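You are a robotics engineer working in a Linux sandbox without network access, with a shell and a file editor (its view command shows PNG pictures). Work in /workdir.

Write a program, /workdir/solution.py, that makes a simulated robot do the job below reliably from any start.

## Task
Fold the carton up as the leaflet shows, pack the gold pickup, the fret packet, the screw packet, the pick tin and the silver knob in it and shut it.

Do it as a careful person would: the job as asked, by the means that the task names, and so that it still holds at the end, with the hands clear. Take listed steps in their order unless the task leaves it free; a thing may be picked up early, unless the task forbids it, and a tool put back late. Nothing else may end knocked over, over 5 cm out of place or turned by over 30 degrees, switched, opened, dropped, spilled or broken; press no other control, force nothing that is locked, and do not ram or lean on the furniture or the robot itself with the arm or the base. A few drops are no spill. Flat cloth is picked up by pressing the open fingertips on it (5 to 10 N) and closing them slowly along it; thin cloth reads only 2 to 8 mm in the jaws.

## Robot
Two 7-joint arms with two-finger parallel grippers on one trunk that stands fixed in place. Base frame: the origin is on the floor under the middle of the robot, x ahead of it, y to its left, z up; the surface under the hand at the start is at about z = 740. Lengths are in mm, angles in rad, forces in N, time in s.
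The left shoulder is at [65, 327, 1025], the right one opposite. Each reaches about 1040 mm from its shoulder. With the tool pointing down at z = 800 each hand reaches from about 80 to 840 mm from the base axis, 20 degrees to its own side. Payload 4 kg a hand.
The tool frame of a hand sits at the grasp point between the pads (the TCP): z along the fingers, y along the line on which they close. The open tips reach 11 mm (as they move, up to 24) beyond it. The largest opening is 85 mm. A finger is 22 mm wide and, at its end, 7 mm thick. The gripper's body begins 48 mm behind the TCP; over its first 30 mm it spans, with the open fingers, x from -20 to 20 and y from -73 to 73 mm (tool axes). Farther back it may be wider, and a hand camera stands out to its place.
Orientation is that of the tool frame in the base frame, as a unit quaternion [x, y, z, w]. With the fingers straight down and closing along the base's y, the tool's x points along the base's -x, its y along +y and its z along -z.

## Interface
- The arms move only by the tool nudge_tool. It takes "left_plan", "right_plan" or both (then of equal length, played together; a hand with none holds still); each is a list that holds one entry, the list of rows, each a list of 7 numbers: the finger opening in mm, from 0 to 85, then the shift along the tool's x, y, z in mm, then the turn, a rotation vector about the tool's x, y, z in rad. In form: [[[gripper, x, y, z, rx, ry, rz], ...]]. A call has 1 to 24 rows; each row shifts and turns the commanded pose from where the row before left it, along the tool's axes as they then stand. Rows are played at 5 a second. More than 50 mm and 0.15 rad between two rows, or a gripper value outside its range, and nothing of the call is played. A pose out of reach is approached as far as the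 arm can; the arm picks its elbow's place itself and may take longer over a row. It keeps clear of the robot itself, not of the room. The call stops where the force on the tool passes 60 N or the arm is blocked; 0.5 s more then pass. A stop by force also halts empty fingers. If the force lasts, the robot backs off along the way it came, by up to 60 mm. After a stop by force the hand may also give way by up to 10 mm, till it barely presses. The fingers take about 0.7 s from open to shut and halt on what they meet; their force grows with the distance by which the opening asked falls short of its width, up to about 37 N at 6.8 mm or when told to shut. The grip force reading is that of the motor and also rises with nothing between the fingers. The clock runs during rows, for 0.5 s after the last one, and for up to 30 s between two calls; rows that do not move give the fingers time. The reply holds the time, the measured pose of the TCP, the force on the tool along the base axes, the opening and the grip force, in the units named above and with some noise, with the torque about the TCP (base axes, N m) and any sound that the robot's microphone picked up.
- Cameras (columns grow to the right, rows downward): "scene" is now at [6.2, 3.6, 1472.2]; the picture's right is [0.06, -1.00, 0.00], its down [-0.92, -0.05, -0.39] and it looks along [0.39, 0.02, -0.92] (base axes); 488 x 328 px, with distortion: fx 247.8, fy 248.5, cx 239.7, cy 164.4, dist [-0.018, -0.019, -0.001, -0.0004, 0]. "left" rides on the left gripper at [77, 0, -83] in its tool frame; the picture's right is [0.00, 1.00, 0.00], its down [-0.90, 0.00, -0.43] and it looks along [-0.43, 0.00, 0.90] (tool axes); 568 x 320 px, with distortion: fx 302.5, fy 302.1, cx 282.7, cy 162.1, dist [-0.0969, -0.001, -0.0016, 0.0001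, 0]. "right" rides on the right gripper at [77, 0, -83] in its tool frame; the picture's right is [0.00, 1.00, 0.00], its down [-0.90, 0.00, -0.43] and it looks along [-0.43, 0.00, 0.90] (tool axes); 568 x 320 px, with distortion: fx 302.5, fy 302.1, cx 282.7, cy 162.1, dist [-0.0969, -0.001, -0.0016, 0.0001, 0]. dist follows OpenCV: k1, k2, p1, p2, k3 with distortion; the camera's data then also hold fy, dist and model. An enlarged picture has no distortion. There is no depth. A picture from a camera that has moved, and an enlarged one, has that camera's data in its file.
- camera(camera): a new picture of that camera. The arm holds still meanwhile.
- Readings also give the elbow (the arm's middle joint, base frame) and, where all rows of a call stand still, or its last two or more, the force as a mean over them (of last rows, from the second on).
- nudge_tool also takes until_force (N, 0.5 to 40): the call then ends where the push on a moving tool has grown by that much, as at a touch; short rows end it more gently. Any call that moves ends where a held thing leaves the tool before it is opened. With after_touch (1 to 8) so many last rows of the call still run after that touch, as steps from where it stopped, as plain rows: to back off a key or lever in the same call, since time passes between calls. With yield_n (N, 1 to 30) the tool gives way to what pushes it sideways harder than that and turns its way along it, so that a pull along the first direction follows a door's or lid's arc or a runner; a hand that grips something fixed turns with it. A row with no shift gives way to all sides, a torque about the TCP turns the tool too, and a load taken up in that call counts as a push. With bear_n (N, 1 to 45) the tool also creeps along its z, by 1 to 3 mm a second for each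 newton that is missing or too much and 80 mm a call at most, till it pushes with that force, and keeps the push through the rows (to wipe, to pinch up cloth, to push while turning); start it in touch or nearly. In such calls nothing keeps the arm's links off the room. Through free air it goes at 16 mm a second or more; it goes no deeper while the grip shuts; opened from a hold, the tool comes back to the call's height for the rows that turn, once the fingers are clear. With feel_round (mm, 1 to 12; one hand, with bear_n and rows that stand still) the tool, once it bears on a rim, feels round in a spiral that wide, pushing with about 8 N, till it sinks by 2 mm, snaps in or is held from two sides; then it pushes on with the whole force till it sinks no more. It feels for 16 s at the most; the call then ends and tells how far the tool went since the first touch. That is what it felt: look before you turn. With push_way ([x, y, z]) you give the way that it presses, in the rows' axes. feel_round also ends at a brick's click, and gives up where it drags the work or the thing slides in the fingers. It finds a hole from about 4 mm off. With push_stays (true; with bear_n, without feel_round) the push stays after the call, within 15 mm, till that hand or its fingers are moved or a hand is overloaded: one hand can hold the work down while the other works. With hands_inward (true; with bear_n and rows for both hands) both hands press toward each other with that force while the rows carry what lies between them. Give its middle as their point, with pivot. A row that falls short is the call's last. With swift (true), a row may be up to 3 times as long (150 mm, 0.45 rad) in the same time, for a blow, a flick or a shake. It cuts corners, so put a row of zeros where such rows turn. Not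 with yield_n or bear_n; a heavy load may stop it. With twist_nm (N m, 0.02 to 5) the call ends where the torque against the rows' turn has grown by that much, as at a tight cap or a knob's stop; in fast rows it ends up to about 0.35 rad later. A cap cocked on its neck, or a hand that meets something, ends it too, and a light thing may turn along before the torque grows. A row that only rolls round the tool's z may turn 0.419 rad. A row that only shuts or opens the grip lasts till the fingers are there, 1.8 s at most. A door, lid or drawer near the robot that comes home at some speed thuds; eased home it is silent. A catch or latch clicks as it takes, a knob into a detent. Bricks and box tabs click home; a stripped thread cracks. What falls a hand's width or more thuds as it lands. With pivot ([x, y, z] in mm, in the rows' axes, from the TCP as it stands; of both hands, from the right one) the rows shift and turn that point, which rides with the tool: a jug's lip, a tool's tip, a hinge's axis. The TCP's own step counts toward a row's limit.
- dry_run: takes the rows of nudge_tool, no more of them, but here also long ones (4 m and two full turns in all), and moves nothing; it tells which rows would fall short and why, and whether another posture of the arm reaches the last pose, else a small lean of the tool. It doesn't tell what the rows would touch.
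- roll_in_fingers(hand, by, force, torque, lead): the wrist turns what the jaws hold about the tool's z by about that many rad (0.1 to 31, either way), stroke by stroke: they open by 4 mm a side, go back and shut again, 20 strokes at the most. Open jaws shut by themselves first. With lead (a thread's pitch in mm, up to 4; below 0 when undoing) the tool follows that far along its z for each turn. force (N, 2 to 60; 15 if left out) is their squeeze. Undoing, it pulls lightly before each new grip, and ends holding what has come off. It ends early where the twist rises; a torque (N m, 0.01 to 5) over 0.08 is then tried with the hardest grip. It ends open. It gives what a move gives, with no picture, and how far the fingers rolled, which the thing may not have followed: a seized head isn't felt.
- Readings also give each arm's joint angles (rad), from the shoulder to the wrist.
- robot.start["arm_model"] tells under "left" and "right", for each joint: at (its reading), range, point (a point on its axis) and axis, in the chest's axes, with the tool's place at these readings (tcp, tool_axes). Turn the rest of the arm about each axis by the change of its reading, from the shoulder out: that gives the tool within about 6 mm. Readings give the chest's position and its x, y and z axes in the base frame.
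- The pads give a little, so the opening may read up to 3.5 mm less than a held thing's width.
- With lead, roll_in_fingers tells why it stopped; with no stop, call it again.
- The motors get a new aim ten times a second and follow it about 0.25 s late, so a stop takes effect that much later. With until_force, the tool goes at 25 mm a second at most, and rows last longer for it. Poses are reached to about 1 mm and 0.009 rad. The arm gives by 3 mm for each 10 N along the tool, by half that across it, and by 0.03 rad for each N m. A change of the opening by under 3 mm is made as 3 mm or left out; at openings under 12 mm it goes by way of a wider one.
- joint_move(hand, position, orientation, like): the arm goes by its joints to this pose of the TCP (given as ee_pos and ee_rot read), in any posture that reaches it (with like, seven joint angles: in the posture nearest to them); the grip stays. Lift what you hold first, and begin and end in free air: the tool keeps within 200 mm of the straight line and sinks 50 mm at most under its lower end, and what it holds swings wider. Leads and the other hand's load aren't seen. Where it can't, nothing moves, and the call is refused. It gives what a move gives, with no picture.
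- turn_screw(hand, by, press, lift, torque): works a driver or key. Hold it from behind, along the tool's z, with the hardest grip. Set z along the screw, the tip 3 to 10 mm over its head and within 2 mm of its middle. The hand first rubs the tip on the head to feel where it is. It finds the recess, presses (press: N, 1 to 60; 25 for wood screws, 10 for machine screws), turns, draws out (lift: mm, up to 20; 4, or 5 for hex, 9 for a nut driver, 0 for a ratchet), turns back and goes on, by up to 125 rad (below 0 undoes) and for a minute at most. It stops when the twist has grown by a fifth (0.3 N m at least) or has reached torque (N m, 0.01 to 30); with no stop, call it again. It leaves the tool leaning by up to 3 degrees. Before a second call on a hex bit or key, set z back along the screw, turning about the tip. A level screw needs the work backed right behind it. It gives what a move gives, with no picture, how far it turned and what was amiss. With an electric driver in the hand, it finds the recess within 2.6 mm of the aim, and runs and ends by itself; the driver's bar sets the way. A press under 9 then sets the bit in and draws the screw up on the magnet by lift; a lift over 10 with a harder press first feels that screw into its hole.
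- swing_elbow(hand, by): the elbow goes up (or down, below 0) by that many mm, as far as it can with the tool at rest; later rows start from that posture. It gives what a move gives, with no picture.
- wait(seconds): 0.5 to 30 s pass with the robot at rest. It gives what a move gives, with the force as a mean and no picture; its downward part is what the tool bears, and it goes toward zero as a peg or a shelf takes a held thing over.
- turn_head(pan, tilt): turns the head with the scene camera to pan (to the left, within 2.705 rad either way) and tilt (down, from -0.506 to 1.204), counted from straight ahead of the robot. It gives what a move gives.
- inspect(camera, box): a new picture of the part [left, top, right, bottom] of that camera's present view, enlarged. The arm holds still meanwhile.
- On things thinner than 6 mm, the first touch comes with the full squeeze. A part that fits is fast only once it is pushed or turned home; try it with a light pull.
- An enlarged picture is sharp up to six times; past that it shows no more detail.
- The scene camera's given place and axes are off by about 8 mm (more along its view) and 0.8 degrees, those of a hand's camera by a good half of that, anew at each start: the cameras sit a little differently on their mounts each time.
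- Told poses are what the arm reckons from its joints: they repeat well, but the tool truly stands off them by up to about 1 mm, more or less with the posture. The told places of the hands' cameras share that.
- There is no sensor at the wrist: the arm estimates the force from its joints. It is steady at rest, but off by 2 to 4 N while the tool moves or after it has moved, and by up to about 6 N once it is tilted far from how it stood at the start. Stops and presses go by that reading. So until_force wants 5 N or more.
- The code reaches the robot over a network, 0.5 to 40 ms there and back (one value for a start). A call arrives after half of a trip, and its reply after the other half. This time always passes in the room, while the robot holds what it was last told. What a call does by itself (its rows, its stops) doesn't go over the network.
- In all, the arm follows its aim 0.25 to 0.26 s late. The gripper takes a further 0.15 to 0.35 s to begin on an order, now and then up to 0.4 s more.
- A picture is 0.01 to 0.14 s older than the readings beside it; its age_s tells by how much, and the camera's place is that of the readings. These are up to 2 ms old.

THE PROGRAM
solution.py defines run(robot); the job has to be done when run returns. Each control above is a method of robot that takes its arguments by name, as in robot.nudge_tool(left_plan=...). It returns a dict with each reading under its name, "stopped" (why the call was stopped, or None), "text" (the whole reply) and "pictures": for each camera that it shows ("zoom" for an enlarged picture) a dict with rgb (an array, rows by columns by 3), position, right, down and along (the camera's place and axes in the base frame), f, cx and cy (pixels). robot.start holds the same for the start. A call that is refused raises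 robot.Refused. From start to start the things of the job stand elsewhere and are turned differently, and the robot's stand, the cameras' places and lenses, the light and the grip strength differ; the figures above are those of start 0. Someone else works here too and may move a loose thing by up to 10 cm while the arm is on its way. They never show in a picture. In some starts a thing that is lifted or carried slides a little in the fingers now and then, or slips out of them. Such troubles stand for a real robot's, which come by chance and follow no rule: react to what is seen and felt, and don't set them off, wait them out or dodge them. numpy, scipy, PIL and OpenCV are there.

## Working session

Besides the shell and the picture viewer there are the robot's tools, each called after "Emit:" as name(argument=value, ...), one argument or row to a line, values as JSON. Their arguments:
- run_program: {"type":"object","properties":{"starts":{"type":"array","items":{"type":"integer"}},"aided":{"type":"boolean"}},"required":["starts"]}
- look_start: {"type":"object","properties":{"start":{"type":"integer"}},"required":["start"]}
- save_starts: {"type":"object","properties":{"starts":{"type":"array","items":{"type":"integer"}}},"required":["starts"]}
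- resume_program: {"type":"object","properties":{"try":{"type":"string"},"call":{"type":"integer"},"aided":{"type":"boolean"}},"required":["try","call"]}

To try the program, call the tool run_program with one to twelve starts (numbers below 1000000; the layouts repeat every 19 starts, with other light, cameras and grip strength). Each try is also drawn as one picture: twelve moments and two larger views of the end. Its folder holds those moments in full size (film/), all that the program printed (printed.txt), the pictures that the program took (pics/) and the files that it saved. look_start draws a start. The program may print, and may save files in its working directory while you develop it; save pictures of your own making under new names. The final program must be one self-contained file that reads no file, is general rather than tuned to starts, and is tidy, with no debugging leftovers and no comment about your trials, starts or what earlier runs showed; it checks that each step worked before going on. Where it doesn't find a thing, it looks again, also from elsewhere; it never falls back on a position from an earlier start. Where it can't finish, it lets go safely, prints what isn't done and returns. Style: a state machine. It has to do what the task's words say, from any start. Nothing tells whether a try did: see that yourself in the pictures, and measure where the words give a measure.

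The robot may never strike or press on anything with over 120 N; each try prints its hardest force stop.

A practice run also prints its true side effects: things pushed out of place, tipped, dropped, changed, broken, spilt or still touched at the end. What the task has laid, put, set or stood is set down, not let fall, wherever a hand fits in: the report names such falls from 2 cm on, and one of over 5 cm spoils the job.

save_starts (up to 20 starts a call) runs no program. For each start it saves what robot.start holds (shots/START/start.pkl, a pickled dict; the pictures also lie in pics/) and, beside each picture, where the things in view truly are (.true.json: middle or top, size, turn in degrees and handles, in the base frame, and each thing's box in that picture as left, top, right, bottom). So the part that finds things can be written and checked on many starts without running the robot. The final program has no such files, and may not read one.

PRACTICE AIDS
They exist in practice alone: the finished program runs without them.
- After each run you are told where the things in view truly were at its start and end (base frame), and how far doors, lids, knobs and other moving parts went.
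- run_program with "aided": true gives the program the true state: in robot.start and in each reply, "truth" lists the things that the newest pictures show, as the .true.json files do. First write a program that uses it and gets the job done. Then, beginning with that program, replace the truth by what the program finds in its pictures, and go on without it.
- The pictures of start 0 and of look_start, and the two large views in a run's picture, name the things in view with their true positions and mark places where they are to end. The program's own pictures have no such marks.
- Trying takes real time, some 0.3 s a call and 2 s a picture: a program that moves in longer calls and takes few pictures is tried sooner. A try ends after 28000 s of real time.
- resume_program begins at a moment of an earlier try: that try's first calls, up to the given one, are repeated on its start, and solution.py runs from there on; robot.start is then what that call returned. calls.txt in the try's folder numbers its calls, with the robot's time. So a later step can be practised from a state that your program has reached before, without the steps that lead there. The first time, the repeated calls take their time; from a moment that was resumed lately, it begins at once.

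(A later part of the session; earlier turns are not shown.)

```bash
cd /workdir; cat src/a_base.py src/b_carton.py
```

```text
"""Folds a mailer carton, packs five guitar parts in it and shuts it.

Lengths are in mm and angles in degrees. The carton's frame has its origin in the middle of the
base, X to the right and Y toward the lid. A crease angle is 0 where the card lies flat.
"""
import re
from typing import NamedTuple

import cv2
import numpy as np
from scipy import ndimage, optimize, sparse, spatial
from scipy.spatial.transform import Rotation

TABLE = 740.0
HANDS = ("left", "right")
OTHER = {"left": "right", "right": "left"}
SIGN = {"left": -1, "right": 1}
SHOULDER = {"left": np.array([65.0, 327.0, 1025.0]), "right": np.array([65.0, -327.0, 1025.0])}
WRIST, LEAST_STRETCH, MOST_STRETCH = 309.0, 265.0, 715.0
TRUNK, UPPER_ARM = 210.0, 190.0  # how far a wrist keeps from the robot's axis and from the other shoulder
POSTURE = [-0.3, 0.5, -0.8, 1.5, 0.35, 1.3, 2.55]
DOWN = np.array([[0.0, -1, 0], [-1, 0, 0], [0, 0, -1]])
TIP_HALF_WIDTH, TIP_THICKNESS = 11.0, 5.3


class Hitch(Exception):
    """A step went wrong and may be tried again."""


# ---------------------------------------------------------------- geometry

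def sin(a):
    return np.sin(np.radians(a))


def cos(a):
    return np.cos(np.radians(a))


def unit(v):
    return np.asarray(v, float) / np.linalg.norm(v)


def wrap(a, low=-180.0, period=360.0):
    return (a - low) % period + low


def turn(*vector):
    """The matrix of a rotation vector."""
    return cv2.Rodrigues(np.radians(np.array(vector, float)))[0]


def tip_reach(gap):
    """How far the fingertips stand beyond the TCP at this opening."""
    return float(np.interp(gap, [0, 20, 40, 50, 60, 72, 85], [24.4, 24.7, 23.0, 21.5, 19.4, 16.0, 11.2]))


class Pose(NamedTuple):
    """A hand's TCP, axes and opening."""
    p: np.ndarray
    R: np.ndarray
    gap: float

    def shifted(self, v):
        return self._replace(p=self.p + v)

    def raised(self, dz):
        return self.shifted([0, 0, dz])

    def above(self, height):
        return self.raised(max(0.0, TABLE + height - self.p[2]))

    def drawn(self, d):
        return self.shifted(-d * self.R[:, 2])

    def opened(self, gap):
        return self._replace(gap=gap)

    def stretch(self, hand):
        """The distance from the shoulder to the wrist."""
        return float(np.linalg.norm(self.drawn(WRIST).p - SHOULDER[hand]))

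    def reined(self, hand):
        """The pose, drawn toward the shoulder on its level until it is within reach."""
        if self.stretch(hand) <= MOST_STRETCH:
            return self
        return self.shifted(5 * unit([*(SHOULDER[hand] - self.drawn(WRIST).p)[:2], 0])).reined(hand)


class Frame:
    """A frame on the table, in which hand poses are given by the place of the fingertips."""

    def __init__(self, x, y, yaw=-90.0):
        self.place = np.array([x, y, yaw], float)
        self.origin, self.R = np.array([x, y, TABLE]), turn(0, 0, yaw)

    def point(self, v):
        return np.asarray(v, float) @ self.R.T + self.origin

    def vector(self, *v):
        return self.R @ v

    def local(self, p):
        return (np.asarray(p, float) - self.origin) @ self.R

    @staticmethod
    def axes(lean, roll):
        return turn(-lean[1], lean[0], 0) @ turn(0, 0, roll) @ DOWN

    def pose(self, tip, lean=(0, 0), roll=0, gap=0.0, pad=None):
        """The wrist leans toward X and Y by lean. With pad, tip is the pad of the finger on that side."""
        R = self.axes(lean, roll)
        side = 0 if pad is None else np.sign(R[:2, 1] @ pad) * gap / 2
        return Pose(self.point(tip - R @ [0, side, tip_reach(gap)]), self.R @ R, gap)

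    def poke(self, point, normal, lean=(0, 0), roll=0):
        """Shut fingers that just touch a face at this point."""
        n = unit(normal)
        across = abs(n @ self.axes(lean, roll))
        return self.pose(point + n * (TIP_HALF_WIDTH * across[0] + TIP_THICKNESS * across[1]), lean, roll)


# ---------------------------------------------------------------- arms

class Arms:
    """Moves the hands through poses given in the base frame."""

    # Turns are spread about the middle of each wrist's range, so that they never cross its ends.
    MIDDLE = {h: turn(0, 0, -90 - 110 * SIGN[h]) @ DOWN for h in HANDS}

    def __init__(self, robot):
        self.robot, self.reply, self.heard = robot, robot.start, ""
        self.aim = {h: self.measured(h) for h in HANDS}

    def measured(self, hand):
        R = Rotation.from_quat(self.reply[hand + "_ee_rot"]).as_matrix()
        return Pose(np.array(self.reply[hand + "_ee_pos"], float), R, float(np.clip(self.gap(hand), 0, 85)))

    def gap(self, hand):
        return float(self.reply[hand + "_gripper_width"])

    def lag(self, hand):
        """How far the hand is held off its aim."""
        return self.measured(hand).p - self.aim[hand].p

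    def twisted(self, hand):
        """Whether the shoulder has swung over into its other posture, in which its range is short."""
        return self.reply[hand + "_joint angles"][1] < -0.3

    def sync(self, *hands):
        for h in hands:
            self.aim[h] = self.measured(h).opened(self.aim[h].gap)

    def trim(self, *hands):
        """Rows are relative, so their errors add up. In free air the readings tell where the aim has got to."""
        for h in hands:
            aim, seen = self.aim[h], self.measured(h)
            twist = Rotation.from_matrix(seen.R @ aim.R.T).as_rotvec(True)
            self.aim[h] = Pose(aim.p + 0.8 * (seen.p - aim.p), turn(*(0.25 * twist)) @ aim.R, aim.gap)

    def call(self, name, **arguments):
        reply = getattr(self.robot, name)(**arguments)
        if "left_ee_pos" in reply:
            self.reply = reply
        self.heard += "".join(re.findall(r"heard:.*", reply["text"]))
        return reply

    def wait(self, seconds):
        self.call("wait", seconds=seconds)

    def jump(self, hand, pose):
        """Goes to a pose in free air and in the working posture."""
        try:
            self.call("joint_move", hand=hand, position=pose.p.tolist(), like=POSTURE,
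                      orientation=Rotation.from_matrix(pose.R).as_quat().tolist())
            self.aim[hand] = pose.opened(self.aim[hand].gap)
        except self.robot.Refused:
            pass
        self.fly({hand: [pose]})

    def fly(self, ways, **options):
        """A move that ends in free air."""
        self.go(ways, **options)
        self.trim(*ways)

    def move(self, hand, way, **options):
        return self.go({hand: way}, **options)

    def go(self, ways, step=45.0, carrying=False, **options):
        """Plays a list of poses for each hand that moves; the shorter list rests at its end.

        Tells whether a touch that was asked for ended the move.
        """
        rows = self.spread(ways, step)
        for _ in range(len(rows) // 24 + 7):
            count = len(rows) % 24 or 24
            plans = {h + "_plan": [self.relative([self.aim[h]] + [row[h] for row in rows[:count]])] for h in rows[0]}
            reply = self.call("nudge_tool", **plans, **options)
            stopped = reply["stopped"]
            short = re.search(r"(left|right) hand out of reach.*", reply["text"])
            number = re.search(r"row (\d+)", stopped or (short[0] if short else ""))
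            count = min(count, max(1, int(number[1]))) if number else count
            self.aim.update(rows[count - 1])
            wanted, rows = dict(self.aim), rows[count:]
            self.sync(*(HANDS if stopped else [short[1]] if short else []))
            if stopped and "as was asked" in stopped:
                return True
            if stopped and (carrying or "left the tool" not in stopped):
                raise Hitch(stopped.split(";")[0])
            if stopped or (short and (rows or np.linalg.norm(wanted[short[1]].p - self.aim[short[1]].p) > 8)):
                rows = self.spread({h: [row.get(h, wanted[h]) for row in rows] or [wanted[h]] for h in HANDS}, step)
            if not rows:
                return False
        raise Hitch("a pose is out of reach")

    def spread(self, ways, step):
        """Cuts the ways into rows that are short enough for the robot."""
        rows, last = [], dict(self.aim)
        for i in range(max(map(len, ways.values()))):
            goal = {h: way[min(i, len(way) - 1)] for h, way in ways.items()}
            ends = {h: Rotation.from_matrix(self.MIDDLE[h].T @ np.array([last[h].R, goal[h].R])).as_rotvec(True)
                    for h in ways}
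            length = max(max(np.linalg.norm(goal[h].p - last[h].p) / step, np.linalg.norm(b - a) / 8.2)
                         for h, (a, b) in ends.items())
            for u in np.linspace(0, 1, int(length) + 2)[1:]:
                rows.append({h: Pose(last[h].p + u * (goal[h].p - last[h].p),
                                     self.MIDDLE[h] @ turn(*(a + u * (b - a))), goal[h].gap)
                             for h, (a, b) in ends.items()})
            last = goal
        return rows

    @staticmethod
    def relative(poses):
        return [[float(b.gap), *(a.R.T @ (b.p - a.p)).tolist(), *Rotation.from_matrix(a.R.T @ b.R).as_rotvec().tolist()]
                for a, b in zip(poses, poses[1:])]


# ---------------------------------------------------------------- the carton

CARD = 2.8
MID = CARD / 2
SIDE_X, SIDE_HEIGHT, EAR_Y = 101.5, 47.8, 65.8
BASE_Y, WALL, WALL_TOP, FRONT_EDGE = 69.1, 47.0, 6.9, 167.3
LID, FLAP, WING_X, WING = 128.2, 39.2, 97.2, 39.1
LID_Y, FLAP_Y = BASE_Y + WALL, BASE_Y + WALL + LID


class Panel(NamedTuple):
    parent: str
    hinge: tuple
    outward: tuple
    outline: np.ndarray


def band(half_near, near, half_far, far):
    return np.array([(-half_near, near), (half_near, near), (half_far, far), (-half_far, far)])


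def blank_panels():
    """The panels of the flat blank, each after the one that it hangs on."""
    inner = LID_Y + WALL_TOP
    panels = {
        "base": Panel("", (0, 0), (1, 0), band(SIDE_X, -BASE_Y, SIDE_X, BASE_Y)),
        "front wall": Panel("base", (0, -BASE_Y), (0, -1), band(103, -BASE_Y, 103, -LID_Y)),
        "wall top": Panel("front wall", (0, -LID_Y), (0, -1), band(100, -LID_Y, 100, -inner)),
        "inner wall": Panel("wall top", (0, -inner), (0, -1), band(99.5, -inner, 96.5, -FRONT_EDGE)),
        "back wall": Panel("base", (0, BASE_Y), (0, 1), band(SIDE_X, BASE_Y, SIDE_X, LID_Y)),
        "lid": Panel("back wall", (0, LID_Y), (0, 1), band(WING_X, LID_Y, WING_X, FLAP_Y)),
        "flap": Panel("lid", (0, FLAP_Y), (0, 1), band(93, FLAP_Y, 81, FLAP_Y + FLAP))}
    side = [(SIDE_X, -EAR_Y), (SIDE_X + SIDE_HEIGHT, -EAR_Y), (SIDE_X + SIDE_HEIGHT, EAR_Y), (SIDE_X, EAR_Y)]
    front_ear = [(104.5, -EAR_Y), (147, -EAR_Y), (147, -104), (138, -125), (104.5, -125)]
    back_ear = [(104.5, EAR_Y), (147, EAR_Y), (147, 100), (137.5, 120), (104.5, 120)]
    wing = [(WING_X, 122.3), (105, 124), (112, 129), (121, 138), (129, 151), (WING_X + WING, 165),
            (WING_X + WING, 222.5), (WING_X, 238)]
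    for hand, s in SIGN.items():
        mirror = np.array([s, 1])
        panels[hand + " side"] = Panel("base", (s * SIDE_X, 0), (s, 0), mirror * side)
        panels[hand + " front ear"] = Panel(hand + " side", (0, -EAR_Y), (0, -1), mirror * front_ear)
        panels[hand + " back ear"] = Panel(hand + " side", (0, EAR_Y), (0, 1), mirror * back_ear)
        panels[hand + " wing"] = Panel("lid", (s * WING_X, 0), (s, 0), mirror * wing)
    return panels


PANELS = blank_panels()


def fold(angles, name, points):
    """Where points of a flat panel come to lie at these crease angles."""
    while name != "base":
        panel = PANELS[name]
        hinge, (x, y), a = np.array([*panel.hinge, MID]), panel.outward, angles.get(name, 0.0)
        points, name = (points - hinge) @ turn(y * a, -x * a, 0).T + hinge, panel.parent
    return points


def prism(outline, *levels):
    return np.vstack([np.c_[outline, np.full(len(outline), z)] for z in levels])


def slabs(angles):
    """The corners of each panel."""
    return [fold(angles, name, prism(panel.outline, 0, CARD)) for name, panel in PANELS.items()]


def rim(outline, spacing):
    """Points along a polygon's sides, short of its corners, and the sides' directions."""
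    points, ways = [], []
    for a, b in zip(outline, np.roll(outline, -1, 0)):
        count = int(np.linalg.norm(b - a) / spacing)
        points += [a + (b - a) * (i + 1) / (count + 1) for i in range(count)]
        ways += [unit(b - a)] * count
    return np.array(points), np.array(ways)


def spread_over(outline, spacing):
    """Points all over a convex polygon."""
    grid = np.mgrid[tuple(slice(a, b, spacing) for a, b in zip(outline.min(0), outline.max(0)))].reshape(2, -1).T
    return np.vstack([rim(outline, spacing)[0], grid[spatial.Delaunay(outline).find_simplex(grid) >= 0]])
```

Emit:
run_program(
  starts=[116,117,120,121,122,123],
)

```text
start 116: the program ran to its end; ended at 775 s after 374 calls; force stops 0; side effects: none; picture: runs/060_start116/film.png
truly, at the start (base frame, mm): carton middle [456.0, 233.0, 741.0], turned -109.0 degrees; gold pickup middle [430.0, -17.0, 751.0], turned 126.0 degrees; carton inside top [457.0, 232.0, 743.0], turned -109.0 degrees; fret packet middle [524.0, -113.0, 749.0], turned 138.0 degrees; screw packet middle [408.0, -131.0, 750.0], turned -11.0 degrees; pick tin middle [524.0, -31.0, 748.0], turned -155.0 degrees; silver knob middle [319.0, -71.0, 750.0], turned 30.0 degrees; carton back wall middle [543.0, 203.0, 741.0], turned to -0.0 degrees (shut 90.0, open 0.0); carton left side middle [496.0, 351.0, 741.0], turned to 0.0 degrees (shut 90.0, open 0.0); carton front wall middle [368.0, 263.0, 741.0], turned to -0.0 degrees (shut 90.0, open 0.0); carton left back ear middle [583.0, 321.0, 741.0], turned to 0.0 degrees (shut 90.0, open 0.0); thumbwheel post middle [440.0, -294.0, 760.0], turned -90.0 degrees; carton wall top middle [342.0, 272.0, 741.0], turned to -0.0 degrees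 (shut 90.0, open 0.0); carton right side middle [415.0, 114.0, 741.0], turned to 0.0 degrees (shut 90.0, open 0.0); carton left front ear middle [406.0, 382.0, 741.0], turned to -0.0 degrees (shut 90.0, open 0.0); amber volume knob middle [370.0, -275.0, 748.0], turned -90.0 degrees
truly, at the end (base frame, mm): carton middle [391.0, 177.0, 741.0], turned -89.0 degrees; gold pickup middle [409.0, 235.0, 754.0], turned -89.0 degrees; carton inside top [393.0, 177.0, 743.0], turned -89.0 degrees; fret packet middle [402.0, 180.0, 752.0], turned -179.0 degrees; screw packet middle [368.0, 121.0, 753.0], turned 1.0 degrees; pick tin middle [420.0, 122.0, 751.0], turned -146.0 degrees; carton left lid wing middle [392.0, 272.0, 771.0], turned to 94.4 degrees (shut 90.0, open 0.0); carton left side middle [389.0, 278.0, 765.0], turned to 89.1 degrees (shut 90.0, open 0.0); carton right side middle [394.0, 75.0, 765.0], turned to 89.1 degrees (shut 90.0, open 0.0); carton right lid wing middle [397.0, 82.0, 771.0], turned to 97.2 degrees (shut 90.0, open 0.0); carton left back ear middle [452.0, 254.0, 765.0], turned to 95.3 degrees (shut 90.0, open 0.0); carton left front ear middle [323.0, 248.0, 765.0], turned to 89.6 degrees (shut 90.0, open 0.0); carton right front ear middle [327.0, 102.0, 765.0], turned to 89.6 degrees (shut 90.0, open 0.0); carton right back ear middle [456.0, 103.0, 765.0], turned to 94.6 degrees (shut 90.0, open 0.0); amber volume knob middle [370.0, -275.0, 748.0], turned -90.0 degrees; carton lid middle [397.0, 177.0, 788.0], turned to 91.7 degrees (shut 90.0, open 0.0)
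truly, parts that move: carton back wall turns from 90 (shut) to 0 (open) degrees: -0 at the start, -0.1 to 90.7 on the way, 88.8 at the end; carton left side turns from 90 (shut) to 0 (open) degrees: 0 at the start, 0 to 146.1 on the way, 89.1 at the end; carton front wall turns from 90 (shut) to 0 (open) degrees: -0 at the start, -0.1 to 94.6 on the way, 89.4 at the end; carton left back ear turns from 90 (shut) to 0 (open) degrees: 0 at the start, -27.9 to 163.4 on the way, 95.3 at the end; carton wall top turns from 90 (shut) to 0 (open) degrees: -0 at the start, -0 to 89.6 on the way, 87.7 at the end; carton right side turns from 90 (shut) to 0 (open) degrees: 0 at the start, -0.1 to 144.5 on the way, 89.1 at the end; carton left front ear turns from 90 (shut) to 0 (open) degrees: -0 at the start, -27.9 to 151.4 on the way, 89.6 at the end; carton inner wall turns from 90 (shut) to 0 (open) degrees: -0 at the start, -0 to 109.5 on the way, 91.4 at the end
pack: the pick tin isn't in the jaws
pack: stopped in row 3 (right hand): the held thing left the tool

start 117: the program ran to its end; ended at 624 s after 301 calls; force stops 0; side effects: none; picture: runs/060_start117/film.png
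truly, at the start (base frame, mm): carton middle [487.0, 126.0, 741.0], turned -64.0 degrees; gold pickup middle [289.0, -108.0, 751.0], turned -29.0 degrees; carton inside top [489.0, 127.0, 743.0], turned -64.0 degrees; fret packet middle [292.0, -292.0, 749.0], turned 114.0 degrees; screw packet middle [385.0, -201.0, 750.0], turned -35.0 degrees; pick tin middle [497.0, -210.0, 748.0], turned 114.0 degrees; silver knob middle [556.0, -63.0, 750.0], turned -17.0 degrees; carton back wall middle [571.0, 167.0, 741.0], turned to -0.0 degrees (shut 90.0, open 0.0); carton right side middle [542.0, 14.0, 741.0], turned to 0.0 degrees (shut 90.0, open 0.0); carton right back ear middle [625.0, 54.0, 741.0], turned to 0.0 degrees (shut 90.0, open 0.0); carton front wall middle [404.0, 86.0, 741.0], turned to -0.0 degrees (shut 90.0, open 0.0); carton lid middle [650.0, 205.0, 741.0], turned to 0.0 degrees (shut 90.0, open 0.0); carton left side middle [433.0, 239.0, 741.0], turned to 0.0 degrees (shut 90.0, open 0.0); carton left back ear middle [516.0, 279.0, 741.0], turned to 0.0 degrees (shut 90.0, open 0.0); carton wall top middle [380.0, 74.0, 741.0], turned to -0.0 degrees (shut 90.0, open 0.0); carton right front ear middle [456.0, -27.0, 741.0], turned to -0.0 degrees (shut 90.0, open 0.0)
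truly, at the end (base frame, mm): carton middle [390.0, 178.0, 741.0], turned -90.0 degrees; carton inside top [391.0, 178.0, 743.0], turned -90.0 degrees; screw packet middle [364.0, 122.0, 753.0], turned 0.0 degrees; pick tin middle [416.0, 122.0, 751.0], turned 128.0 degrees; silver knob middle [355.0, 229.0, 753.0], turned -2.0 degrees; carton left lid wing middle [394.0, 273.0, 772.0], turned to 94.3 degrees (shut 90.0, open 0.0); carton left side middle [390.0, 280.0, 765.0], turned to 89.1 degrees (shut 90.0, open 0.0); carton right lid wing middle [393.0, 83.0, 772.0], turned to 96.6 degrees (shut 90.0, open 0.0); carton right side middle [389.0, 76.0, 765.0], turned to 89.1 degrees (shut 90.0, open 0.0); carton left back ear middle [455.0, 253.0, 765.0], turned to 90.1 degrees (shut 90.0, open 0.0); carton right back ear middle [455.0, 102.0, 765.0], turned to 90.3 degrees (shut 90.0, open 0.0); carton right front ear middle [324.0, 105.0, 765.0], turned to 89.6 degrees (shut 90.0, open 0.0); carton lid middle [397.0, 178.0, 789.0], turned to 92.0 degrees (shut 90.0, open 0.0); carton wall top middle [324.0, 178.0, 789.0], turned to 87.4 degrees (shut 90.0, open 0.0); carton lid flap middle [332.0, 178.0, 771.0], turned to 87.5 degrees (shut 90.0, open 0.0); carton back wall middle [460.0, 178.0, 765.0], turned to 87.4 degrees (shut 90.0, open 0.0)
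truly, parts that move: carton back wall turns from 90 (shut) to 0 (open) degrees: -0 at the start, -0.1 to 90.7 on the way, 87.4 at the end; carton right side turns from 90 (shut) to 0 (open) degrees: 0 at the start, 0 to 144.1 on the way, 89.1 at the end; carton right back ear turns from 90 (shut) to 0 (open) degrees: 0 at the start, -22.4 to 162.6 on the way, 90.3 at the end; carton front wall turns from 90 (shut) to 0 (open) degrees: -0 at the start, -0.1 to 94.7 on the way, 89.4 at the end; carton lid turns from 90 (shut) to 0 (open) degrees: 0 at the start, -1.4 to 92 on the way, 92 at the end; carton left side turns from 90 (shut) to 0 (open) degrees: 0 at the start, 0 to 146.5 on the way, 89.1 at the end; carton left back ear turns from 90 (shut) to 0 (open) degrees: 0 at the start, -27.9 to 161.7 on the way, 90.1 at the end; carton wall top turns from 90 (shut) to 0 (open) degrees: -0 at the start, -0 to 89.1 on the way, 87.4 at the end

start 120: the program ran to its end; ended at 697 s after 331 calls; force stops 0; side effects: none; picture: runs/060_start120/film.png
truly, at the start (base frame, mm): carton middle [407.0, 251.0, 741.0], turned -86.0 degrees; gold pickup middle [527.0, -123.0, 751.0], turned -33.0 degrees; carton inside top [408.0, 251.0, 743.0], turned -86.0 degrees; fret packet middle [459.0, -231.0, 749.0], turned 167.0 degrees; screw packet middle [351.0, -190.0, 750.0], turned -15.0 degrees; pick tin middle [420.0, 7.0, 748.0], turned 171.0 degrees; silver knob middle [456.0, -115.0, 750.0], turned 79.0 degrees; carton back wall middle [499.0, 257.0, 741.0], turned to -0.0 degrees (shut 90.0, open 0.0); carton right back ear middle [507.0, 133.0, 741.0], turned to 0.0 degrees (shut 90.0, open 0.0); thumbwheel post middle [490.0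, -394.0, 760.0], turned -90.0 degrees; carton lid middle [586.0, 263.0, 741.0], turned to -0.0 degrees (shut 90.0, open 0.0); amber volume knob middle [420.0, -375.0, 748.0], turned -90.0 degrees; carton right lid wing middle [597.0, 149.0, 741.0], turned to 0.0 degrees (shut 90.0, open 0.0); carton right side middle [415.0, 126.0, 741.0], turned to 0.0 degrees (shut 90.0, open 0.0); thumbwheel post middle [490.0, -438.0, 760.0], turned -90.0 degrees; black tone knob middle [420.0, -431.0, 748.0], turned -90.0 degrees
truly, at the end (base frame, mm): carton middle [396.0, 173.0, 741.0], turned -89.0 degrees; gold pickup middle [411.0, 231.0, 754.0], turned 92.0 degrees; carton inside top [397.0, 173.0, 743.0], turned -89.0 degrees; pick tin middle [425.0, 117.0, 751.0], turned -173.0 degrees; silver knob middle [360.0, 223.0, 753.0], turned 96.0 degrees; carton left lid wing middle [398.0, 269.0, 771.0], turned to 94.5 degrees (shut 90.0, open 0.0); carton left side middle [394.0, 275.0, 765.0], turned to 89.1 degrees (shut 90.0, open 0.0); carton right side middle [397.0, 71.0, 765.0], turned to 89.1 degrees (shut 90.0, open 0.0); carton right lid wing middle [400.0, 78.0, 771.0], turned to 97.2 degrees (shut 90.0, open 0.0); carton left back ear middle [459.0, 249.0, 765.0], turned to 93.1 degrees (shut 90.0, open 0.0); carton right back ear middle [461.0, 99.0, 765.0], turned to 93.1 degrees (shut 90.0, open 0.0); carton right front ear middle [331.0, 99.0, 766.0], turned to 89.6 degrees (shut 90.0, open 0.0); carton lid middle [402.0, 173.0, 789.0], turned to 91.4 degrees (shut 90.0, open 0.0); carton wall top middle [330.0, 172.0, 789.0], turned to 84.1 degrees (shut 90.0, open 0.0); carton lid flap middle [338.0, 172.0, 770.0], turned to 88.3 degrees (shut 90.0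, open 0.0); carton inner wall middle [334.0, 172.0, 766.0], turned to 95.0 degrees (shut 90.0, open 0.0)
truly, parts that move: carton back wall turns from 90 (shut) to 0 (open) degrees: -0 at the start, -0.1 to 90.7 on the way, 89.9 at the end; carton right back ear turns from 90 (shut) to 0 (open) degrees: 0 at the start, -26.6 to 162 on the way, 93.1 at the end; carton lid turns from 90 (shut) to 0 (open) degrees: -0 at the start, -1.4 to 91.4 on the way, 91.4 at the end; carton right lid wing turns from 90 (shut) to 0 (open) degrees: 0 at the start, 0 to 162.8 on the way, 97.2 at the end; carton right side turns from 90 (shut) to 0 (open) degrees: 0 at the start, 0 to 145.6 on the way, 89.1 at the end; carton left front ear turns from 90 (shut) to 0 (open) degrees: -0 at the start, -27.5 to 149.7 on the way, 89.6 at the end; carton left side turns from 90 (shut) to 0 (open) degrees: 0 at the start, 0 to 145.9 on the way, 89.1 at the end; carton front wall turns from 90 (shut) to 0 (open) degrees: -0 at the start, -0.1 to 94.6 on the way, 89.4 at the end

start 121: the program ran to its end; ended at 679 s after 311 calls; force stops 0; side effects: none; picture: runs/060_start121/film.png
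truly, at the start (base frame, mm): carton middle [605.0, 228.0, 741.0], turned -116.0 degrees; gold pickup middle [486.0, -229.0, 751.0], turned 145.0 degrees; carton inside top [607.0, 228.0, 743.0], turned -116.0 degrees; fret packet middle [393.0, -34.0, 749.0], turned -16.0 degrees; screw packet middle [605.0, -134.0, 750.0], turned 88.0 degrees; pick tin middle [500.0, -79.0, 748.0], turned -174.0 degrees; silver knob middle [678.0, -175.0, 750.0], turned 10.0 degrees; carton right front ear middle [465.0, 158.0, 741.0], turned to -0.0 degrees (shut 90.0, open 0.0); carton right side middle [550.0, 116.0, 741.0], turned to 0.0 degrees (shut 90.0, open 0.0); carton front wall middle [522.0, 269.0, 741.0], turned to -0.0 degrees (shut 90.0, open 0.0); carton wall top middle [497.0, 281.0, 741.0], turned to -0.0 degrees (shut 90.0, open 0.0); carton inner wall middle [474.0, 292.0, 741.0], turned to 0.0 degrees (shut 90.0, open 0.0); amber volume knob middle [470.0, -325.0, 748.0], turned -90.0 degrees; thumbwheel post middle [540.0, -344.0, 760.0], turned -90.0 degrees; carton right back ear middle [633.0, 76.0, 741.0], turned to 0.0 degrees (shut 90.0, open 0.0); carton back wall middle [688.0, 188.0, 741.0], turned to -0.0 degrees (shut 90.0, open 0.0)
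truly, at the end (base frame, mm): carton middle [405.0, 179.0, 741.0], turned -89.0 degrees; carton inside top [407.0, 179.0, 743.0], turned -89.0 degrees; fret packet middle [417.0, 183.0, 752.0], turned 1.0 degrees; screw packet middle [384.0, 124.0, 753.0], turned -179.0 degrees; pick tin middle [434.0, 125.0, 751.0], turned -158.0 degrees; silver knob middle [371.0, 231.0, 753.0], turned 26.0 degrees; carton left lid wing middle [407.0, 275.0, 771.0], turned to 93.8 degrees (shut 90.0, open 0.0); carton left side middle [402.0, 281.0, 765.0], turned to 89.1 degrees (shut 90.0, open 0.0); carton right lid wing middle [411.0, 84.0, 772.0], turned to 96.3 degrees (shut 90.0, open 0.0); carton right side middle [407.0, 77.0, 765.0], turned to 89.1 degrees (shut 90.0, open 0.0); carton left back ear middle [469.0, 256.0, 765.0], turned to 89.7 degrees (shut 90.0, open 0.0); carton left front ear middle [337.0, 250.0, 765.0], turned to 89.6 degrees (shut 90.0, open 0.0); carton right front ear middle [341.0, 105.0, 765.0], turned to 89.6 degrees (shut 90.0, open 0.0); carton right back ear middle [473.0, 105.0, 765.0], turned to 89.5 degrees (shut 90.0, open 0.0); carton lid middle [412.0, 179.0, 789.0], turned to 92.1 degrees (shut 90.0, open 0.0); carton wall top middle [339.0, 178.0, 789.0], turned to 80.9 degrees (shut 90.0, open 0.0)
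truly, parts that move: carton right front ear turns from 90 (shut) to 0 (open) degrees: -0 at the start, -22.2 to 151.6 on the way, 89.6 at the end; carton right side turns from 90 (shut) to 0 (open) degrees: 0 at the start, 0 to 144 on the way, 89.1 at the end; carton front wall turns from 90 (shut) to 0 (open) degrees: -0 at the start, -0.1 to 95.1 on the way, 89.5 at the end; carton wall top turns from 90 (shut) to 0 (open) degrees: -0 at the start, -0 to 83.1 on the way, 80.9 at the end; carton inner wall turns from 90 (shut) to 0 (open) degrees: 0 at the start, 0 to 120.6 on the way, 98.1 at the end; carton right back ear turns from 90 (shut) to 0 (open) degrees: 0 at the start, -22.2 to 162.2 on the way, 89.5 at the end; carton back wall turns from 90 (shut) to 0 (open) degrees: -0 at the start, -0.1 to 90.7 on the way, 87.6 at the end; carton left front ear turns from 90 (shut) to 0 (open) degrees: -0 at the start, -24.6 to 143.6 on the way, 89.6 at the end

start 122: the program ran to its end; ended at 658 s after 304 calls; force stops 0; side effects: none; picture: runs/060_start122/film.png
truly, at the start (base frame, mm): carton middle [388.0, 161.0, 741.0], turned -72.0 degrees; gold pickup middle [560.0, -15.0, 751.0], turned 111.0 degrees; carton inside top [389.0, 162.0, 743.0], turned -72.0 degrees; fret packet middle [417.0, -107.0, 749.0], turned -110.0 degrees; screw packet middle [324.0, -188.0, 750.0], turned -170.0 degrees; pick tin middle [382.0, -21.0, 748.0], turned 178.0 degrees; silver knob middle [588.0, -81.0, 750.0], turned 151.0 degrees; carton back wall middle [476.0, 190.0, 741.0], turned to -0.0 degrees (shut 90.0, open 0.0); carton lid middle [559.0, 217.0, 741.0], turned to -0.0 degrees (shut 90.0, open 0.0); carton left back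 ear middle [437.0, 308.0, 741.0], turned to 0.0 degrees (shut 90.0, open 0.0); carton left lid wing middle [527.0, 327.0, 741.0], turned to 0.0 degrees (shut 90.0, open 0.0); box leaflet middle [779.0, -126.0, 873.0], turned -107.0 degrees; carton lid flap middle [638.0, 242.0, 741.0], turned to 0.0 degrees (shut 90.0, open 0.0); carton right lid wing middle [597.0, 108.0, 741.0], turned to 0.0 degrees (shut 90.0, open 0.0); carton right back ear middle [514.0, 71.0, 741.0], turned to 0.0 degrees (shut 90.0, open 0.0); carton left side middle [349.0, 280.0, 741.0], turned to 0.0 degrees (shut 90.0, open 0.0)
truly, at the end (base frame, mm): carton middle [399.0, 192.0, 741.0], turned -86.0 degrees; gold pickup middle [412.0, 251.0, 754.0], turned -86.0 degrees; carton inside top [401.0, 192.0, 743.0], turned -86.0 degrees; fret packet middle [412.0, 196.0, 752.0], turned 3.0 degrees; screw packet middle [378.0, 135.0, 753.0], turned -176.0 degrees; pick tin middle [429.0, 139.0, 751.0], turned -164.0 degrees; silver knob middle [362.0, 241.0, 753.0], turned 169.0 degrees; carton left lid wing middle [396.0, 288.0, 771.0], turned to 94.3 degrees (shut 90.0, open 0.0); carton left side middle [392.0, 294.0, 765.0], turned to 89.0 degrees (shut 90.0, open 0.0); carton left back ear middle [458.0, 271.0, 765.0], turned to 93.4 degrees (shut 90.0, open 0.0); carton right lid wing middle [409.0, 97.0, 772.0], turned to 95.3 degrees (shut 90.0, open 0.0); carton right side middle [406.0, 90.0, 765.0], turned to 89.0 degrees (shut 90.0, open 0.0); carton right front ear middle [338.0, 115.0, 766.0], turned to 89.6 degrees (shut 90.0, open 0.0); carton right back ear middle [468.0, 121.0, 765.0], turned to 92.7 degrees (shut 90.0, open 0.0); carton lid middle [406.0, 192.0, 789.0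], turned to 91.6 degrees (shut 90.0, open 0.0); carton wall top middle [333.0, 188.0, 789.0], turned to 83.8 degrees (shut 90.0, open 0.0)
truly, parts that move: carton back wall turns from 90 (shut) to 0 (open) degrees: -0 at the start, -0.1 to 90.7 on the way, 88.8 at the end; carton lid turns from 90 (shut) to 0 (open) degrees: -0 at the start, -1.3 to 91.6 on the way, 91.6 at the end; carton left back ear turns from 90 (shut) to 0 (open) degrees: 0 at the start, -27.9 to 162.3 on the way, 93.4 at the end; carton left lid wing turns from 90 (shut) to 0 (open) degrees: 0 at the start, 0 to 162.2 on the way, 94.3 at the end; carton lid flap turns from 90 (shut) to 0 (open) degrees: 0 at the start, 0 to 109.2 on the way, 88 at the end; carton right lid wing turns from 90 (shut) to 0 (open) degrees: 0 at the start, 0 to 160 on the way, 95.3 at the end; carton right back ear turns from 90 (shut) to 0 (open) degrees: 0 at the start, -18.4 to 161.8 on the way, 92.7 at the end; carton left side turns from 90 (shut) to 0 (open) degrees: 0 at the start, 0 to 146.6 on the way, 89 at the end

start 123: the program ran to its end; ended at 457 s after 262 calls; force stops 0; side effects: none; picture: runs/060_start123/film.png
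truly, at the start (base frame, mm): carton middle [400.0, 131.0, 741.0], turned -69.0 degrees; gold pickup middle [499.0, -292.0, 751.0], turned 4.0 degrees; carton inside top [402.0, 132.0, 743.0], turned -69.0 degrees; fret packet middle [347.0, -146.0, 749.0], turned -157.0 degrees; screw packet middle [484.0, -117.0, 750.0], turned -26.0 degrees; pick tin middle [348.0, -243.0, 748.0], turned 36.0 degrees; silver knob middle [512.0, -184.0, 750.0], turned -5.0 degrees; thumbwheel post middle [440.0, -394.0, 760.0], turned -90.0 degrees; thumbwheel post middle [440.0, -438.0, 760.0], turned -90.0 degrees; saddle bridge middle [510.0, -460.0, 746.0], turned 0.0 degrees; gold tailpiece middle [562.0, -460.0, 747.0], turned 0.0 degrees; knurled gold stud middle [440.0, -482.0, 756.0], turned -90.0 degrees; amber volume knob middle [370.0, -375.0, 748.0], turned -90.0 degrees; black tone knob middle [370.0, -431.0, 748.0], turned -90.0 degrees; knurled gold stud middle [440.0, -526.0, 756.0], turned -90.0 degrees; carton right side middle [445.0, 15.0, 741.0], turned to 0.0 degrees (shut 90.0, open 0.0)
truly, at the end (base frame, mm): carton middle [589.0, 149.0, 742.0], turned -91.0 degrees; gold pickup middle [499.0, -292.0, 751.0], turned 4.0 degrees; carton inside top [591.0, 149.0, 743.0], turned -91.0 degrees; fret packet middle [347.0, -146.0, 749.0], turned -157.0 degrees; screw packet middle [484.0, -117.0, 750.0], turned -26.0 degrees; pick tin middle [348.0, -243.0, 748.0], turned 36.0 degrees; silver knob middle [512.0, -184.0, 750.0], turned -5.0 degrees; carton left front ear middle [517.0, 228.0, 770.0], turned to 75.7 degrees (shut 90.0, open 0.0); carton right front ear middle [518.0, 73.0, 769.0], turned to 80.3 degrees (shut 90.0, open 0.0); carton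 right side middle [588.0, 44.0, 765.0], turned to 81.0 degrees (shut 90.0, open 0.0); carton left side middle [591.0, 255.0, 765.0], turned to 79.3 degrees (shut 90.0, open 0.0); carton inner wall middle [483.0, 150.0, 799.0], turned to 8.7 degrees (shut 90.0, open 0.0); carton wall top middle [482.0, 150.0, 773.0], turned to 47.6 degrees (shut 90.0, open 0.0); care case middle [650.0, 525.0, 756.0], turned -90.0 degrees; carton front wall middle [501.0, 150.0, 756.0], turned to 36.2 degrees (shut 90.0, open 0.0); carton right back ear middle [652.0, 69.0, 769.0], turned to 94.1 degrees (shut 90.0, open 0.0)
truly, parts that move: carton right side turns from 90 (shut) to 0 (open) degrees: 0 at the start, 0 to 143.2 on the way, 81 at the end; carton front wall turns from 90 (shut) to 0 (open) degrees: -0 at the start, -0.1 to 90.5 on the way, 36.2 at the end; carton wall top turns from 90 (shut) to 0 (open) degrees: -0 at the start, -0 to 98.1 on the way, 47.6 at the end; carton inner wall turns from 90 (shut) to 0 (open) degrees: -0 at the start, -0 to 27 on the way, 8.7 at the end; carton back wall turns from 90 (shut) to 0 (open) degrees: -0 at the start, -0 to 7.7 on the way, -0 at the end; carton right front ear turns from 90 (shut) to 0 (open) degrees: -0 at the start, -19.8 to 151.6 on the way, 80.3 at the end; carton left side turns from 90 (shut) to 0 (open) degrees: 0 at the start, 0 to 146.4 on the way, 79.3 at the end; carton left front ear turns from 90 (shut) to 0 (open) degrees: -0 at the start, -27.9 to 148.8 on the way, 75.7 at the end
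lock_front: a pose is out of reach
lock_front: a pose is out of reach
lock_front: a pose is out of reach
lock_front: a pose is out of reach
Gave up: rolling the front wall failed 5 times. Not done: lock_front, place_box, crease_lid, raise_lid, pack, check_packing, shut.
```

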